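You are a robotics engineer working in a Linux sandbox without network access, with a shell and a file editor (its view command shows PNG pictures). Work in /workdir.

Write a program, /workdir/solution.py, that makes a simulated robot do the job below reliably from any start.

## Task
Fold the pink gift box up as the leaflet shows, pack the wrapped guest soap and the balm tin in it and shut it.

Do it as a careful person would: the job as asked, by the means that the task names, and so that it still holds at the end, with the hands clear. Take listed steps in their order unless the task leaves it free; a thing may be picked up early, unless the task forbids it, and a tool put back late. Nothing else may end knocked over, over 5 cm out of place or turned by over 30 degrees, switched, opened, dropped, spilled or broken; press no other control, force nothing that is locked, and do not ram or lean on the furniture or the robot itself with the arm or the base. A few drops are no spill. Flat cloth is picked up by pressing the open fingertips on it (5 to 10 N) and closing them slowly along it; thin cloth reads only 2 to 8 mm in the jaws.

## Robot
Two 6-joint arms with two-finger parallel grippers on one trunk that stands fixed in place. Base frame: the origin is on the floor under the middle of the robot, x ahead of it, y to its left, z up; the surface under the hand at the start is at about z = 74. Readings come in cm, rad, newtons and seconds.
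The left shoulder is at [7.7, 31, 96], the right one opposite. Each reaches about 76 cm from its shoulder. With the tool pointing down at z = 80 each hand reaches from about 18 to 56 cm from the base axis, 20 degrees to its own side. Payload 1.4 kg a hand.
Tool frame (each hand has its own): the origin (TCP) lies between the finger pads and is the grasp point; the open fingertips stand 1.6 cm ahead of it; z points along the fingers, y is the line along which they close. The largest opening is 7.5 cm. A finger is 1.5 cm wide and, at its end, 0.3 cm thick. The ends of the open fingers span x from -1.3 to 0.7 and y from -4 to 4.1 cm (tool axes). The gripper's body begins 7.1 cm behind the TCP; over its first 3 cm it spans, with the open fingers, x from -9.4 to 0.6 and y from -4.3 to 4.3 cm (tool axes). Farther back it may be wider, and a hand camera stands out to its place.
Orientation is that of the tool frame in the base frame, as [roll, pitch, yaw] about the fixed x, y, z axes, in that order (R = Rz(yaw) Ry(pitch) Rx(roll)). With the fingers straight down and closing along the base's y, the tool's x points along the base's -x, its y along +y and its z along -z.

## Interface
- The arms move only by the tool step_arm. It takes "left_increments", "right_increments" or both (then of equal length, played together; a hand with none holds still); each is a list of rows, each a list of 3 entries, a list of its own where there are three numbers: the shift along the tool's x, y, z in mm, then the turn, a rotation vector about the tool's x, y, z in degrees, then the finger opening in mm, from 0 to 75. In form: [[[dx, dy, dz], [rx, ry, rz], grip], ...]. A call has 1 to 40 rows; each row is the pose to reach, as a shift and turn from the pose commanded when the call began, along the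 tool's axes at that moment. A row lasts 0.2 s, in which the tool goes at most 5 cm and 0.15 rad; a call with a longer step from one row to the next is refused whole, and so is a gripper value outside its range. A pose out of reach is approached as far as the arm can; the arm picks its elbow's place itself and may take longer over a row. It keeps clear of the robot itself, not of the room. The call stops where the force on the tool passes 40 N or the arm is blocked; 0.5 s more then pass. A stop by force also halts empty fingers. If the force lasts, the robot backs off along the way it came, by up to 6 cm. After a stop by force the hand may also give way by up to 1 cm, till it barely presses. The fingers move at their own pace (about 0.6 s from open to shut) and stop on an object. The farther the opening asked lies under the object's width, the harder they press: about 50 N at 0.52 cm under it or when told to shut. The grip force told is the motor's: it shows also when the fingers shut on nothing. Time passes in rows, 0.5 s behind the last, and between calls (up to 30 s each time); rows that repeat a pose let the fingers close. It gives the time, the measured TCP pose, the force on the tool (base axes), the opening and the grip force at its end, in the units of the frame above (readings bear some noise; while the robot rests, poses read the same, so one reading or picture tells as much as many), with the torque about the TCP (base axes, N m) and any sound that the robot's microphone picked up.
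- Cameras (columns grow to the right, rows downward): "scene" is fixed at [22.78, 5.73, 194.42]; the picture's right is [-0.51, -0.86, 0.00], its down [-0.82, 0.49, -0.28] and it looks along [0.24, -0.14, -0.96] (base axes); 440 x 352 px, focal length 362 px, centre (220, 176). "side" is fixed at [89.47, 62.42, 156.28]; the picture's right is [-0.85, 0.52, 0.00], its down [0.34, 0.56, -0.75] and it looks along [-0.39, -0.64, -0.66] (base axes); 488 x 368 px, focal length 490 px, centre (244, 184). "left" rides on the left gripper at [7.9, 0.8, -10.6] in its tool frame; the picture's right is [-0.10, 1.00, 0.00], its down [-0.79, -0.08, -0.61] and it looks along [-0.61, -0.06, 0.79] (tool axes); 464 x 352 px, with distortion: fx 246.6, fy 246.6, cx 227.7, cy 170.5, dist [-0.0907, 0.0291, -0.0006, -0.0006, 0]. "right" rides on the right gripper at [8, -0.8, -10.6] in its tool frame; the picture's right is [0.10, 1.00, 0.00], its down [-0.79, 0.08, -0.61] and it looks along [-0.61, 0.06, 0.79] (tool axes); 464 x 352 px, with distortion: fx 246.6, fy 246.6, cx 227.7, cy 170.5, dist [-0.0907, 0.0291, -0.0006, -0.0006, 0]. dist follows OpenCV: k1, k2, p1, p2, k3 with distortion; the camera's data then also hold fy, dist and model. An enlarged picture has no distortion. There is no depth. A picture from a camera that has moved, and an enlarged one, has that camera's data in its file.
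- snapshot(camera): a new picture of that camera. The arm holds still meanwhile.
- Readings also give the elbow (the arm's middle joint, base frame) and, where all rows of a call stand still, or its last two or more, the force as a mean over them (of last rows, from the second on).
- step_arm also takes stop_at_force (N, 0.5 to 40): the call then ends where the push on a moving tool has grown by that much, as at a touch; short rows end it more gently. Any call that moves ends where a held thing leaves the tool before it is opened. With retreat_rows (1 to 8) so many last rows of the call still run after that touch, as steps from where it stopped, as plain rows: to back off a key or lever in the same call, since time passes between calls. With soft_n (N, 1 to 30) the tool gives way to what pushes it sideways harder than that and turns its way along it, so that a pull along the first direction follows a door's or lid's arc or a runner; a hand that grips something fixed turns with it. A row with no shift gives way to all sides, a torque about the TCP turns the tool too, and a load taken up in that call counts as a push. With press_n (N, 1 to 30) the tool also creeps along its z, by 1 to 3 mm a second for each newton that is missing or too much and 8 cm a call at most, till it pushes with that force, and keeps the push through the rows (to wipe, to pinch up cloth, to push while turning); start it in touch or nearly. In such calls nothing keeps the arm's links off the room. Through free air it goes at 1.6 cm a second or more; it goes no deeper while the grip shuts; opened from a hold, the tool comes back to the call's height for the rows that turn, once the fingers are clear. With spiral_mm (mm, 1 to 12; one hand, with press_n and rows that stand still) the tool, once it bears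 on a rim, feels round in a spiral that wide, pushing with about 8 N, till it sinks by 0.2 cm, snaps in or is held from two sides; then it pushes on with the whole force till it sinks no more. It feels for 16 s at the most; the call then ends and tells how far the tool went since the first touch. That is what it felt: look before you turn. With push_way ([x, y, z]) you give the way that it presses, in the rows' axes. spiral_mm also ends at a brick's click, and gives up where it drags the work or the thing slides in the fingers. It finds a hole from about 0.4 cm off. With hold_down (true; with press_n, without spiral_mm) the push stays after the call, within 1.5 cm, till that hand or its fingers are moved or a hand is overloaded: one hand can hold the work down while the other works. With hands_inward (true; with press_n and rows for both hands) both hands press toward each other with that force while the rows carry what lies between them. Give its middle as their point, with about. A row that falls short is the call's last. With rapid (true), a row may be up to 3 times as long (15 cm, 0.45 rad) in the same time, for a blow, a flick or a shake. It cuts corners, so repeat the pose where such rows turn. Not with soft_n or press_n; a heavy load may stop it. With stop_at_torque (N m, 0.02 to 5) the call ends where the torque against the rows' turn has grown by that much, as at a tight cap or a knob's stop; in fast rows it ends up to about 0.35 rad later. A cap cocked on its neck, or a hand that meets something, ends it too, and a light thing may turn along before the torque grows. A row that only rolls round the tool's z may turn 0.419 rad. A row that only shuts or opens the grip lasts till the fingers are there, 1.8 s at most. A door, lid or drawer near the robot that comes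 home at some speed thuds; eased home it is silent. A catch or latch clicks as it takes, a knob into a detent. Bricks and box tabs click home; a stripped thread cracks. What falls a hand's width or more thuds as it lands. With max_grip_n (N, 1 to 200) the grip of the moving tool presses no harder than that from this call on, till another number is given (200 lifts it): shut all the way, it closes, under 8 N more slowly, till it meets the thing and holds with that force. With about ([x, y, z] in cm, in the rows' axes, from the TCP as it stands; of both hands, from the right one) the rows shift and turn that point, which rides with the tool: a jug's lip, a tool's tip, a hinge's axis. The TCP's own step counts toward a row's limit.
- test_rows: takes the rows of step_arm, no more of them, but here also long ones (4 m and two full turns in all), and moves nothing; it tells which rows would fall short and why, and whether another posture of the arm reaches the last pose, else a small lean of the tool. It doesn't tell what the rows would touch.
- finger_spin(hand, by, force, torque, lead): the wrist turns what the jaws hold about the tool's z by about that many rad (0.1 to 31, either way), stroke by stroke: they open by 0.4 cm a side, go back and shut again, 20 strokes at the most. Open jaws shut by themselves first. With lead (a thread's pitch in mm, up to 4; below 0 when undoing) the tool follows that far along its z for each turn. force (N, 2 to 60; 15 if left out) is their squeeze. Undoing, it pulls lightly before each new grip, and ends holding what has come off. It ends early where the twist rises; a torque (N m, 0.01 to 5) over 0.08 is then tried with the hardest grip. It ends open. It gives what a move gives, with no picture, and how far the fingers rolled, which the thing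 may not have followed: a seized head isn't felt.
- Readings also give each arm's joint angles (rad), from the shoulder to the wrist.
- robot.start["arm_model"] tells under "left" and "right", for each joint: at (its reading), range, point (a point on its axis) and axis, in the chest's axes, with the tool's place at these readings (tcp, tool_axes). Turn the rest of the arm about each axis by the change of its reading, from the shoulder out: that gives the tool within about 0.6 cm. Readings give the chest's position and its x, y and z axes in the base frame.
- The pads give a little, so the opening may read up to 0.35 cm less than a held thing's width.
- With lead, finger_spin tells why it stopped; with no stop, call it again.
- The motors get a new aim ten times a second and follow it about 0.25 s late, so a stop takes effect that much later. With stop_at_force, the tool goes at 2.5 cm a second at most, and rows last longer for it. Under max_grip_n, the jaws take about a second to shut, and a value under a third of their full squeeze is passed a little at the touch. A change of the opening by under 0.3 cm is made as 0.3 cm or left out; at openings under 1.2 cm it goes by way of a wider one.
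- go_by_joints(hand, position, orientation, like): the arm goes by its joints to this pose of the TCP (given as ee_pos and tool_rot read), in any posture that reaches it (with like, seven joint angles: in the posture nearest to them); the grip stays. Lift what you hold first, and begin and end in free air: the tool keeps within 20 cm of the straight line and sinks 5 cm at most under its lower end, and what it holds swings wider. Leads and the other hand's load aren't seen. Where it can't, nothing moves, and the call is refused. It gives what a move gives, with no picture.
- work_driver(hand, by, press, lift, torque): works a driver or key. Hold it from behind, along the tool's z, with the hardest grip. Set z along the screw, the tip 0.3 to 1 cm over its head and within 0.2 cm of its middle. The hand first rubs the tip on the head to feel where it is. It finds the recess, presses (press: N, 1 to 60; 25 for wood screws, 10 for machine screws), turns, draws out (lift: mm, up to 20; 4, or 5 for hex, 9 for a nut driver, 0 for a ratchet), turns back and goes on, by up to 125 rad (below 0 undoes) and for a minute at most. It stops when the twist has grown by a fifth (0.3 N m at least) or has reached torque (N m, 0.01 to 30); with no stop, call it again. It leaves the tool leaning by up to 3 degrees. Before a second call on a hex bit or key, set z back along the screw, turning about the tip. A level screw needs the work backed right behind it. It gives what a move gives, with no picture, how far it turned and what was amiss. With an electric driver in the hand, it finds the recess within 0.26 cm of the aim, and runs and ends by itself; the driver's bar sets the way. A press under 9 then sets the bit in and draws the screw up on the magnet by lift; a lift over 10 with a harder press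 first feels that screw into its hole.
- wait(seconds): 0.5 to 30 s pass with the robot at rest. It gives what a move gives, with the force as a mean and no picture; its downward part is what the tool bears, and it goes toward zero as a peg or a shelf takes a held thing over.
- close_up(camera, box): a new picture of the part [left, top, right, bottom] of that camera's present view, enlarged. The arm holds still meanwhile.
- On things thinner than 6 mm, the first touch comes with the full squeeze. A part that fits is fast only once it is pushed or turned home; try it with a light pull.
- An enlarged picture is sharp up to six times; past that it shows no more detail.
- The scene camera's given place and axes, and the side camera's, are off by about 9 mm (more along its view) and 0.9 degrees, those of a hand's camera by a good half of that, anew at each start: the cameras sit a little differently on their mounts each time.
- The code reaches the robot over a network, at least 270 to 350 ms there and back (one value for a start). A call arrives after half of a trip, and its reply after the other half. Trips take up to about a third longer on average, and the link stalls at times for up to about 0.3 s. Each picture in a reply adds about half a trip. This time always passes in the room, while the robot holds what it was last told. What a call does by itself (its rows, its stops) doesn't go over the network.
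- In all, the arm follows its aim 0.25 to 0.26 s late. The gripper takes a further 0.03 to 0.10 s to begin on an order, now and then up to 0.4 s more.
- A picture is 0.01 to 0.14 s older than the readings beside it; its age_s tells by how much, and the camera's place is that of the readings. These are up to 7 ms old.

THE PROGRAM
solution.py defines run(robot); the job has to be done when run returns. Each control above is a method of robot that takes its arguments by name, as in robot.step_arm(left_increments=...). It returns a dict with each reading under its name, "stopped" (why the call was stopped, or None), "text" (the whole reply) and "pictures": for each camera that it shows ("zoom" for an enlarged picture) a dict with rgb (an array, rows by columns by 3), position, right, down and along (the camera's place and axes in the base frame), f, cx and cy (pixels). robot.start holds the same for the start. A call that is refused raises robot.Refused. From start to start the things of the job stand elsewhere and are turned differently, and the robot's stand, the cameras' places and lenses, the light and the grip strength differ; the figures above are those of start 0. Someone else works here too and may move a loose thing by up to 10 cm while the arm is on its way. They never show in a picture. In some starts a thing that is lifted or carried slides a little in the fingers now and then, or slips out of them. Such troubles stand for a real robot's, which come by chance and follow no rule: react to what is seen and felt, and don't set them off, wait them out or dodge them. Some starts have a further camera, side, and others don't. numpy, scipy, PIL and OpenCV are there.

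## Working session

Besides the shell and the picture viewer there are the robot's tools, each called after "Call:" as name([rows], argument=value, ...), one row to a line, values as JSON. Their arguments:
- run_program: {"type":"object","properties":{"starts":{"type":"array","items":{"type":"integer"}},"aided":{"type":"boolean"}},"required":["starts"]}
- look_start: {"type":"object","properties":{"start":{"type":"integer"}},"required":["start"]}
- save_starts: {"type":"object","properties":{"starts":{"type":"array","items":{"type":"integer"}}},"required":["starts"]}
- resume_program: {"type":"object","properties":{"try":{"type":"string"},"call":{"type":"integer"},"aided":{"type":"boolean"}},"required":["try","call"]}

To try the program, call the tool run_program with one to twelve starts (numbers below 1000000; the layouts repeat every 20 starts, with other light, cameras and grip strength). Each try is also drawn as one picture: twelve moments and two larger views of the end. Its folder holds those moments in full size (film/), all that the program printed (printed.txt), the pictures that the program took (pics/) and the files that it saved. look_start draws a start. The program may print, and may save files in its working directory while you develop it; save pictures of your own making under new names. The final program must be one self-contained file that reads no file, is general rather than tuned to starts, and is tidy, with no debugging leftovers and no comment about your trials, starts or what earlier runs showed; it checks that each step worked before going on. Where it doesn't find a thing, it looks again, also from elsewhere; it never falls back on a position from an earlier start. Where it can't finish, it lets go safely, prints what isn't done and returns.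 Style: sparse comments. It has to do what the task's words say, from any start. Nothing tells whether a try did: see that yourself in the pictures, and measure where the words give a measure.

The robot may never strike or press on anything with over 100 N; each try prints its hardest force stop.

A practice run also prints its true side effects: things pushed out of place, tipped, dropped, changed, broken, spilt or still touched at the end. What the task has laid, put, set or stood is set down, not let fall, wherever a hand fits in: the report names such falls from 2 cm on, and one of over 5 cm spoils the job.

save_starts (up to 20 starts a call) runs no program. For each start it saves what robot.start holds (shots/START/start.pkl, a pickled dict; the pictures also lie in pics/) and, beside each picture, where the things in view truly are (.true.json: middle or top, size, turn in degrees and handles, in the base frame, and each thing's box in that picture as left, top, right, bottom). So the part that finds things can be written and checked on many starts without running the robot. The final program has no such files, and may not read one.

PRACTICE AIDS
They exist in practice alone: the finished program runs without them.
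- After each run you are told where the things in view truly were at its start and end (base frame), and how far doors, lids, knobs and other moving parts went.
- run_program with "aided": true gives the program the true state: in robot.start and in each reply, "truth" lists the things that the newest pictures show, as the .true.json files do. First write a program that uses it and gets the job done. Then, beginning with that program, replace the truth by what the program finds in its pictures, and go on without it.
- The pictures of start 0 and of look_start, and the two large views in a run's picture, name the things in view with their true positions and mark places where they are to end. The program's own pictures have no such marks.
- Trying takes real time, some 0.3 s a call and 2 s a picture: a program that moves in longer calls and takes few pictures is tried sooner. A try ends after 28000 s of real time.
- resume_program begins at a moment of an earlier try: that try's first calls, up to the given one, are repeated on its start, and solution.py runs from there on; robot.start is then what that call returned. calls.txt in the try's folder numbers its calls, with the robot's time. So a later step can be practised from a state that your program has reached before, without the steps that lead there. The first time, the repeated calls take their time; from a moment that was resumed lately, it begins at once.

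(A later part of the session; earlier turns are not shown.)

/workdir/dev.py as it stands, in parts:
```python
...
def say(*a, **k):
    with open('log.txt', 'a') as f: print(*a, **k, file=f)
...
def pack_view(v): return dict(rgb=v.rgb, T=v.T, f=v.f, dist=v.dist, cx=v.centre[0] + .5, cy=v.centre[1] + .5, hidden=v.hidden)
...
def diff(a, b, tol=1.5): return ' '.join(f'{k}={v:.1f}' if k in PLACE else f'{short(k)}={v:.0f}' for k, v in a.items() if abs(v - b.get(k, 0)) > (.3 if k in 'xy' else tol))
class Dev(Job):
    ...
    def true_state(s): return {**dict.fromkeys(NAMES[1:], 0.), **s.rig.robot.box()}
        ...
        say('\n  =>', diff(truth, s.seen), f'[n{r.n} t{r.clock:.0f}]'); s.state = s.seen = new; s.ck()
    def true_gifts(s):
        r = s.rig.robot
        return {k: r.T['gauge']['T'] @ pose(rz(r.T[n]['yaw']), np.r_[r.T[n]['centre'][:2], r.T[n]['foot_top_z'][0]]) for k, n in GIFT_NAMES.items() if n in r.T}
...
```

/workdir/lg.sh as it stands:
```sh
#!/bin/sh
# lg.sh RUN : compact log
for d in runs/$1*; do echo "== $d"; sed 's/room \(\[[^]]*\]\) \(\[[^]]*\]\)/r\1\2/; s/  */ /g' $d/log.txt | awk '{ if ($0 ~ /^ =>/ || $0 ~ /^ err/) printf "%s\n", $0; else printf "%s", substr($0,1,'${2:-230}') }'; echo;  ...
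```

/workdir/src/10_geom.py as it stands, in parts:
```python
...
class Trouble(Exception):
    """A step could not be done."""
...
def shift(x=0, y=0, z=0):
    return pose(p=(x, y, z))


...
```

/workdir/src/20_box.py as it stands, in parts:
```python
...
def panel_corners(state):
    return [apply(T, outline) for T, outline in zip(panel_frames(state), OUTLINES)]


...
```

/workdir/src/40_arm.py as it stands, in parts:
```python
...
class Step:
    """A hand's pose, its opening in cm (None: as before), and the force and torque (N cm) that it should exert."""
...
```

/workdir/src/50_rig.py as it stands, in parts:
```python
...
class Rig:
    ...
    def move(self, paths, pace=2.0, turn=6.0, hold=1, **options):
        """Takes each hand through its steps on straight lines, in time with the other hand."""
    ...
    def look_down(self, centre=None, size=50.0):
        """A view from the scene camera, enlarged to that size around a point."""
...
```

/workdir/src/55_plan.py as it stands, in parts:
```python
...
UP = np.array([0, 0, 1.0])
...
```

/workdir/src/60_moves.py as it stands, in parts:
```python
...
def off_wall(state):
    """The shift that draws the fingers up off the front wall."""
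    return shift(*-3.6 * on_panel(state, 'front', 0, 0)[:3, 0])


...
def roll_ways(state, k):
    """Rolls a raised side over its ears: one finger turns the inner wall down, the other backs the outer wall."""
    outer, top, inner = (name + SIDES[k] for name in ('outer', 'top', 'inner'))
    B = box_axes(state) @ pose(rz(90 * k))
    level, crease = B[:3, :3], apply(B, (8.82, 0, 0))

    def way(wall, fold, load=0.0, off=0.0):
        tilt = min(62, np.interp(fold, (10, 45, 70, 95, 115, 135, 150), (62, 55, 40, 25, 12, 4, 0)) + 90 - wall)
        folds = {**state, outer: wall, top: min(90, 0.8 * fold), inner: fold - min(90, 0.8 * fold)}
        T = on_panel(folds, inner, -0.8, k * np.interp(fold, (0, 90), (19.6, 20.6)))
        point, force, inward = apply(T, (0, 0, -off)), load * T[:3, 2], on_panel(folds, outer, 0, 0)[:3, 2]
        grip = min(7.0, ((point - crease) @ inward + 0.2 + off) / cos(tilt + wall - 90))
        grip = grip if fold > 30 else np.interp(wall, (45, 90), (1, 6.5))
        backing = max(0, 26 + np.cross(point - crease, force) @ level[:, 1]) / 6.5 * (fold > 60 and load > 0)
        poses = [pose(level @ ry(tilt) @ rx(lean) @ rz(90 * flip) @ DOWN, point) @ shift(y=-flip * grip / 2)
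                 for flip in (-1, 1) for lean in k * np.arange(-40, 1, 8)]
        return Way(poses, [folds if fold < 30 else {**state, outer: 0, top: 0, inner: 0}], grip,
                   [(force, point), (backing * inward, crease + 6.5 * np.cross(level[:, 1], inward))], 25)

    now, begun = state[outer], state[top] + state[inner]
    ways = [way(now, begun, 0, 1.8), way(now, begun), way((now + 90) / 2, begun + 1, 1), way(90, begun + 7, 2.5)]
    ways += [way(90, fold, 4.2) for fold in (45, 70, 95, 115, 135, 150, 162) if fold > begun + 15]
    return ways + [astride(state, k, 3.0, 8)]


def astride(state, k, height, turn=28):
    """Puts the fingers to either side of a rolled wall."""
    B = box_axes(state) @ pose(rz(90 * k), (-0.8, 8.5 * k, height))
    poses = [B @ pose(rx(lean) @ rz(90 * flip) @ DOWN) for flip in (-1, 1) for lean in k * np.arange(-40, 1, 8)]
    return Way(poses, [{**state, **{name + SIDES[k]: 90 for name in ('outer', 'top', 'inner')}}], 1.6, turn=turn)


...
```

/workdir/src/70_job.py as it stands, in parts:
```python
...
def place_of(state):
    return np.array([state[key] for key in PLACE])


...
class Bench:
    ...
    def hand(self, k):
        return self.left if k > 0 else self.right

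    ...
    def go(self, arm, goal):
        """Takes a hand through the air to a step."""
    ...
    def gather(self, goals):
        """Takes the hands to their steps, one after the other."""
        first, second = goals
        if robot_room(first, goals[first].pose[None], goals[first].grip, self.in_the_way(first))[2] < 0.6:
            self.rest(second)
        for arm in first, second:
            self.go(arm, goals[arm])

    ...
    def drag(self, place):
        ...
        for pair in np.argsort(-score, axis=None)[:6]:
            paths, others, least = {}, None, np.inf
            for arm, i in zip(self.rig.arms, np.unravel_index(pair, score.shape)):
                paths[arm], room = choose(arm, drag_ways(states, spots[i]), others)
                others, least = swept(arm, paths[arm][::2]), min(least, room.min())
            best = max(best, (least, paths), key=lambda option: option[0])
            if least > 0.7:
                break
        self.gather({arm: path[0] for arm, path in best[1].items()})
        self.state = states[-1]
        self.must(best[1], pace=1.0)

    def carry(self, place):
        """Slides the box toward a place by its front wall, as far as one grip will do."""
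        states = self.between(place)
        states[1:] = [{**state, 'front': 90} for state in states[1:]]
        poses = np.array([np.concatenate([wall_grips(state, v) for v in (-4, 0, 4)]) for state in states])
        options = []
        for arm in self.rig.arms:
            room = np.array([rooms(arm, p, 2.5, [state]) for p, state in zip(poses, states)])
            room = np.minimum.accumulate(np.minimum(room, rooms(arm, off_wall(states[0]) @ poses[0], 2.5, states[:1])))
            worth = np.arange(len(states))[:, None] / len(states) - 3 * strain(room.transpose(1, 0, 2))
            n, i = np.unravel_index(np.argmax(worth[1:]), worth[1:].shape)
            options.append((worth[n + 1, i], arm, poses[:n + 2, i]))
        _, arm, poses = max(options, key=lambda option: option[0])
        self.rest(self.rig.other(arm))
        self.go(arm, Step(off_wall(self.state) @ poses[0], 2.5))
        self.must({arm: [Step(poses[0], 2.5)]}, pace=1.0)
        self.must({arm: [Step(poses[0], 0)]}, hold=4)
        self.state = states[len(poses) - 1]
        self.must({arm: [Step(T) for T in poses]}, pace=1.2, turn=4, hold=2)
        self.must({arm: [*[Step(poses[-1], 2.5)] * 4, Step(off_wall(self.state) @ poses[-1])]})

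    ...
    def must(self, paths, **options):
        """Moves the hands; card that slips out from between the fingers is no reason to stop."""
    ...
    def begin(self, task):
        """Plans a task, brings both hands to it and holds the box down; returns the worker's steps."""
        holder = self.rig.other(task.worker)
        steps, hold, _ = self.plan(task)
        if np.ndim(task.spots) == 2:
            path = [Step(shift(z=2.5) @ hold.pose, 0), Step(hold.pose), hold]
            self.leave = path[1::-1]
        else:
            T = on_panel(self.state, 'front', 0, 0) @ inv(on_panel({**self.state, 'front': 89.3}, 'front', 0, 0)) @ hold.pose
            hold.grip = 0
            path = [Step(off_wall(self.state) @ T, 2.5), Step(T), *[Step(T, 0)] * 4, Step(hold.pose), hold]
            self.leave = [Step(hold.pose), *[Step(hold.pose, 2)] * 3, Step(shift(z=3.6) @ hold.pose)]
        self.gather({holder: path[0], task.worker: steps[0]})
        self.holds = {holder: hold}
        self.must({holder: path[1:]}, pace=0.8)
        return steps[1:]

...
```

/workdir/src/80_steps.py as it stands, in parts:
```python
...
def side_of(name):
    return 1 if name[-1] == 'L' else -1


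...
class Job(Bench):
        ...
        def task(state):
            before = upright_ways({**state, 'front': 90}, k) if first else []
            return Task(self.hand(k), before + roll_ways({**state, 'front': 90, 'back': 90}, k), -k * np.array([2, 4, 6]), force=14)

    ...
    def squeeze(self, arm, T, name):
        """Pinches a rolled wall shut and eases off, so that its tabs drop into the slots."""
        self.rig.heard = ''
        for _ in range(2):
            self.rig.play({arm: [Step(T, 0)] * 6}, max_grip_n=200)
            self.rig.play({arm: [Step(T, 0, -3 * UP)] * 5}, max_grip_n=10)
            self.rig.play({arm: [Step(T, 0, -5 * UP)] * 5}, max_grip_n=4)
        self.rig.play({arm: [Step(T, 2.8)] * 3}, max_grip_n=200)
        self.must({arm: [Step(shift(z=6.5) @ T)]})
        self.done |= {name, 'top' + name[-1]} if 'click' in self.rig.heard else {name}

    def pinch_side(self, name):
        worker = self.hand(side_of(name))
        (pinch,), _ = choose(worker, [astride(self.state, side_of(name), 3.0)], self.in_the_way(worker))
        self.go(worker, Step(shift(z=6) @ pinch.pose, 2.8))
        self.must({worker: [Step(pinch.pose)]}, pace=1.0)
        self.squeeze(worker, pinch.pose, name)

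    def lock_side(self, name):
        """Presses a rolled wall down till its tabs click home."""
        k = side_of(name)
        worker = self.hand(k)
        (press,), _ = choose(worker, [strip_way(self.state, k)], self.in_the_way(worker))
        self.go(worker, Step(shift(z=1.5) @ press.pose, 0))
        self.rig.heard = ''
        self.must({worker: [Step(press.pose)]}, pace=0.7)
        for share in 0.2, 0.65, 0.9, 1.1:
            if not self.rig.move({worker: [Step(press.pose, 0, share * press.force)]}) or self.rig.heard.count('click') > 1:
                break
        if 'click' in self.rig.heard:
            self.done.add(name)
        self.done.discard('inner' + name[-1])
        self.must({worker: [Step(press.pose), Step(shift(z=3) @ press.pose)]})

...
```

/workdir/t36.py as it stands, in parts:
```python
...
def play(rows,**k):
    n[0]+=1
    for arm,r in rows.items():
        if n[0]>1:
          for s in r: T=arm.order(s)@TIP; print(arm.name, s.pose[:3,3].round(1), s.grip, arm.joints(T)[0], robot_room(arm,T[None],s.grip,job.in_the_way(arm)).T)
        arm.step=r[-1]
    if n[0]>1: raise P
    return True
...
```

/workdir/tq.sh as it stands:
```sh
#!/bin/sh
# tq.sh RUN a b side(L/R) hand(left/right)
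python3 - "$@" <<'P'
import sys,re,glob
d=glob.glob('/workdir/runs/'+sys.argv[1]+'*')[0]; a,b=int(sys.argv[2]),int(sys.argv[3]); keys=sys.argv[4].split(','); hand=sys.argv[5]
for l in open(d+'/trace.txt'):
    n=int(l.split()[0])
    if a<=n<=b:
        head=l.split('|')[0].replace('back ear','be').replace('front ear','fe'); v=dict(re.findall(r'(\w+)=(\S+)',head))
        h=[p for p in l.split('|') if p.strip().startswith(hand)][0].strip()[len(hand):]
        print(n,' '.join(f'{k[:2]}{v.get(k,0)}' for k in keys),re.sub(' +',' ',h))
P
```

View /workdir/runs/081_start0/film.png

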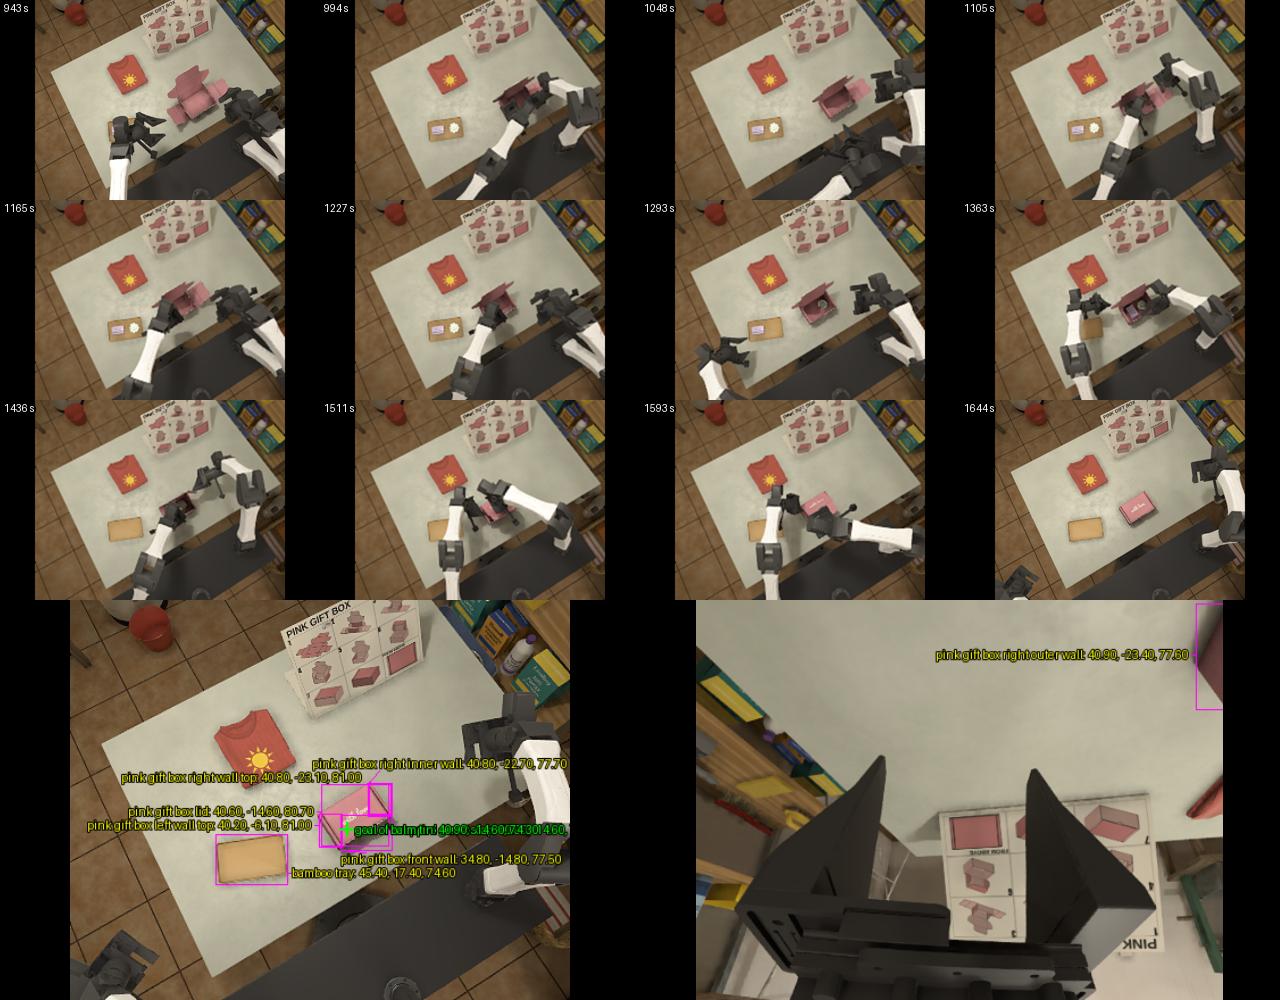

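```bash
cd /workdir && python3 - <<'P'
import re
last=None
for l in open('runs/081_start0/trace.txt'):
    n=int(l.split()[0])
    if 570<=n<=620:
        p=l.split('|'); s=' |'.join(re.sub(' +',' ',x) for x in p[1:4]).rstrip()
        if 'step' in p[0]: print(n,s)
P
```

```text
571  soap [47. 21.3 75.4] -112  | tin [43.5 12.5 75.3] -112  | left w7.50 g0 [30.9 9.7 95.1]
572  soap [47. 21.3 75.4] -112  | tin [43.5 12.5 75.3] -112  | left w7.50 g0 [31.1 9.8 95.1]
575  soap [47. 21.3 75.4] -112  | tin [43.5 12.5 75.3] -112  | left w7.50 g0 [31.1 9.8 95.1]
576  soap [47. 21.3 75.4] -112  | tin [43.5 12.5 75.3] -112  | left w7.50 g0 [31.1 9.8 95.1]
577  soap [47. 21.3 75.4] -112  | tin [43.5 12.5 75.3] -112  | left w7.20 g0 [42.8 12.9 82.8]
578  soap [47. 21.3 75.4] -112  | tin [43.5 12.5 75.3] -112  | left w7.20 g0 [42.8 12.7 82.8]
579  soap [47. 21.3 75.4] -112  | tin [43.5 12.5 75.3] -112  | left w7.20 g0 [42.7 12.6 82.5]
581  soap [47. 21.3 75.4] -112  | tin [43.5 12.5 75.3] -112  | left w7.20 g0 [42.6 12.7 80. ]
582  soap [47. 21.3 75.4] -112  | tin [43.5 12.5 75.3] -112  | left w7.20 g0 [42.4 12.6 76.7]
583  soap [47. 21.3 75.4] -112  | tin [43.5 12.6 75.3] -112  | left w4.83 g29 [42.4 12.6 76.6]
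584  soap [47. 21.3 75.4] -112  | tin [43.2 12.7 78. ] -112  | left w4.83 g29 [42.1 12.6 79.4]
585  soap [47. 21.3 75.4] -112  | tin [ 41.4 -18.7 83.6] -138  | left w4.83 g30 [ 40.5 -18.1 85.3]
586  soap [47. 21.3 75.4] -112  | tin [ 41.3 -18.8 75.2] -138  | left w4.83 g29 [ 40.3 -18.2 76.8]
587  soap [47. 21.3 75.4] -112  | tin [ 41.3 -18.8 75.2] -138  | left w5.82 g0 [ 40.4 -18.2 76.7]
588  soap [47. 21.3 75.4] -112  | tin [ 41.3 -18.8 75.2] -138  | left w5.82 g0 [ 40.4 -18.2 76.7]
589  soap [47. 21.3 75.4] -112  | tin [ 41.3 -18.8 75.2] -138  | left w5.82 g0 [ 40.2 -18.1 84.9]
590  soap [47. 21.3 75.4] -112  | tin [ 41.3 -18.8 75.2] -138  | left w5.82 g0 [ 40.3 -18.2 85. ]
591  soap [47. 21.3 75.4] -112  | tin [ 41.3 -18.8 75.2] -138  | left w5.82 g0 [ 40.3 -18.2 85. ]
592  soap [47. 21.3 75.4] -112  | tin [ 41.3 -18.8 75.2] -138  | left w7.50 g0 [35.2 1.8 99.1]
593  soap [47. 21.3 75.4] -112  | tin [ 41.3 -18.8 75.2] -138  | left w7.50 g0 [35.3 2. 99.1]
597  soap [47. 21.3 75.4] -112  | tin [ 41.3 -18.8 75.2] -138  | left w7.50 g0 [40. 27.8 90. ]
600  soap [47. 21.3 75.4] -112  | tin [ 41.3 -18.8 75.2] -138  | left w7.50 g0 [40. 27.8 90. ]
601  soap [47. 21.3 75.4] -112  | tin [ 41.3 -18.8 75.2] -138  | left w7.50 g0 [40. 27.8 90. ]
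602  soap [47. 21.3 75.4] -112  | tin [ 41.3 -18.8 75.2] -138  | left w7.20 g0 [46.6 20.7 82.8]
603  soap [47. 21.3 75.4] -112  | tin [ 41.3 -18.8 75.2] -138  | left w7.20 g0 [46.7 20.8 82.5]
605  soap [47. 21.3 75.4] -112  | tin [ 41.3 -18.8 75.2] -138  | left w7.20 g0 [46.7 20.7 80.1]
606  soap [47. 21.3 75.4] -112  | tin [ 41.3 -18.8 75.2] -138  | left w7.20 g0 [46.7 20.6 76.6]
607  soap [47.1 21.2 75.4] -112  | tin [ 41.3 -18.8 75.2] -138  | left w4.44 g30 [46.7 20.6 76.3]
608  soap [46.7 21.3 78.2] -112  | tin [ 41.3 -18.8 75.2] -138  | left w4.44 g30 [46.4 20.7 79.2]
609  soap [ 40.7 -11.5 83.6] -178  | tin [ 41.3 -18.8 75.2] -138  | left w4.44 g31 [ 40.1 -11.3 84.6]
610  soap [ 40.8 -11.8 75.3] -178  | tin [ 41.2 -18.8 75.2] -138  | left w4.44 g30 [ 40.2 -11.7 76.3]
611  soap [ 40.7 -11.6 75.3] -178  | tin [ 41.1 -18.6 75.2] -138  | left w5.34 g0 [ 40.1 -11.7 76.2]
612  soap [ 40.7 -11.6 75.3] -178  | tin [ 41.1 -18.6 75.2] -138  | left w5.34 g0 [ 40.1 -11.7 76.2]
613  soap [ 40.6 -11.5 75.3] -179  | tin [ 41. -18.5 75.2] -139  | left w5.34 g0 [ 40.1 -11.4 84.5]
614  soap [ 40.6 -11.5 75.3] -179  | tin [ 41. -18.5 75.2] -139  | left w5.34 g0 [ 40.1 -11.4 84.5]
615  soap [ 40.6 -11.5 75.3] -179  | tin [ 41. -18.5 75.2] -139  | left w5.34 g0 [ 40.1 -11.4 84.5]
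616  soap [ 40.6 -11.5 75.3] -179  | tin [ 41. -18.5 75.2] -139  | left w7.50 g0 [35.4 1.8 98.9]
617  soap [ 40.6 -11.5 75.3] -179  | tin [ 41. -18.5 75.2] -139  | left w7.50 g0 [35.4 1.9 99.1]
```

```bash
cd /workdir && python - <<'E'
p='src/80_steps.py'; s=open(p).read()
a=s.index("        self.rig.heard = ''\n        for _ in range(2):"); b=s.index('    def pinch_side')
s=s[:a]+'''        self.rig.heard, shut = '', 0
        for _ in range(5):
            self.rig.play({arm: [Step(T, 0)] * 6}, max_grip_n=200)
            shut += arm.width < 1.05
            self.rig.play({arm: [Step(T, 0, -3 * UP)] * 5}, max_grip_n=10)
            self.rig.play({arm: [Step(T, 0, -5 * UP)] * 5}, max_grip_n=4)
            if shut > 1 or 'click' in self.rig.heard:
                break
        self.rig.play({arm: [Step(T, 2.8)] * 3}, max_grip_n=200)
        self.must({arm: [Step(shift(z=7) @ T)]})
        self.done |= {name, 'tabs' + name[-1]} if 'click' in self.rig.heard else {name}

'''+s[b:]
s=s.replace('''        for share in 0.2, 0.65, 0.9, 1.1:
            if not self.rig.move({worker: [Step(press.pose, 0, share * press.force)]}) or self.rig.heard.count('click') > 1:
                break
        if 'click' in self.rig.heard:
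''','''        for share in 0.2, 0.65, 0.85, 1.0:
            if not self.rig.move({worker: [Step(press.pose, 0, share * press.force)]}):
                break
        if 'click' in self.rig.heard or 'tabs' + name[-1] in self.done:
''')
s=s.replace("astride(self.state, side_of(name), 3.0)","astride(self.state, side_of(name))").replace("Step(shift(z=6) @ pinch.pose, 2.8)","Step(shift(z=7) @ pinch.pose, 2.8)")
open(p,'w').write(s)
p='src/60_moves.py'; s=open(p).read()
s=s.replace("astride(state, k, 3.0, 8)","astride(state, k)").replace("def astride(state, k, height, turn=28):","def astride(state, k):").replace("(-0.8, 8.5 * k, height)","(-0.8, 8.5 * k, 2.3)").replace("1.6, turn=turn)","1.6, turn=8)")
open(p,'w').write(s)
p='src/70_job.py'; s=open(p).read()
s=s.replace('''        self.gather({holder: path[0], task.worker: steps[0]})
''','''        self.gather({holder: path[0], task.worker: steps[0]})
        self.confirm()
''')
s=s.replace('''        self.gather({arm: path[0] for arm, path in best[1].items()})
''','''        self.gather({arm: path[0] for arm, path in best[1].items()})
        self.confirm()
''')
s=s.replace('''        self.go(arm, Step(off_wall(self.state) @ poses[0], 2.5))
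''','''        self.go(arm, Step(off_wall(self.state) @ poses[0], 2.5))
        self.confirm()
''')
open(p,'w').write(s)
p='dev.py'; s=open(p).read()
s=s.replace('''    def true_gifts(s):''','''    def confirm(s):
        pts = np.concatenate(panel_corners(s.state)); c = (pts.min(0) + pts.max(0)) / 2
        views = [s.rig.look_down(c, 10 + 1.8 * norm(pts - c, axis=1).max()), *map(s.rig.look, s.rig.arms)]; truth = s.true_state()
        pickle.dump(dict(tag=s.tag, seen=s.seen, expected=s.state, truth=truth, views=[pack_view(v) for v in views], gifts=s.true_gifts()), open(f'con_{s.rig.robot.n:04d}.pkl', 'wb'))
        if norm(place_of(truth) - place_of(s.seen)) > 1.5 and s.use_truth: say('MOVED', diff(truth, s.seen), end=' '); raise Trouble('the box has moved')
    def true_gifts(s):''')
open(p,'w').write(s)
E
./mk.sh full; python mock.py 073_start17/ck_0187.pkl 100 | head -1| cut -c1-200; df -h /workdir | tail -1; du -sh runs/081_start0
```

```text
DONE None t=448 n=761 cpu=107 {}
/dev/vda        252G  2.6G   79G   4% /
46M	runs/081_start0
```

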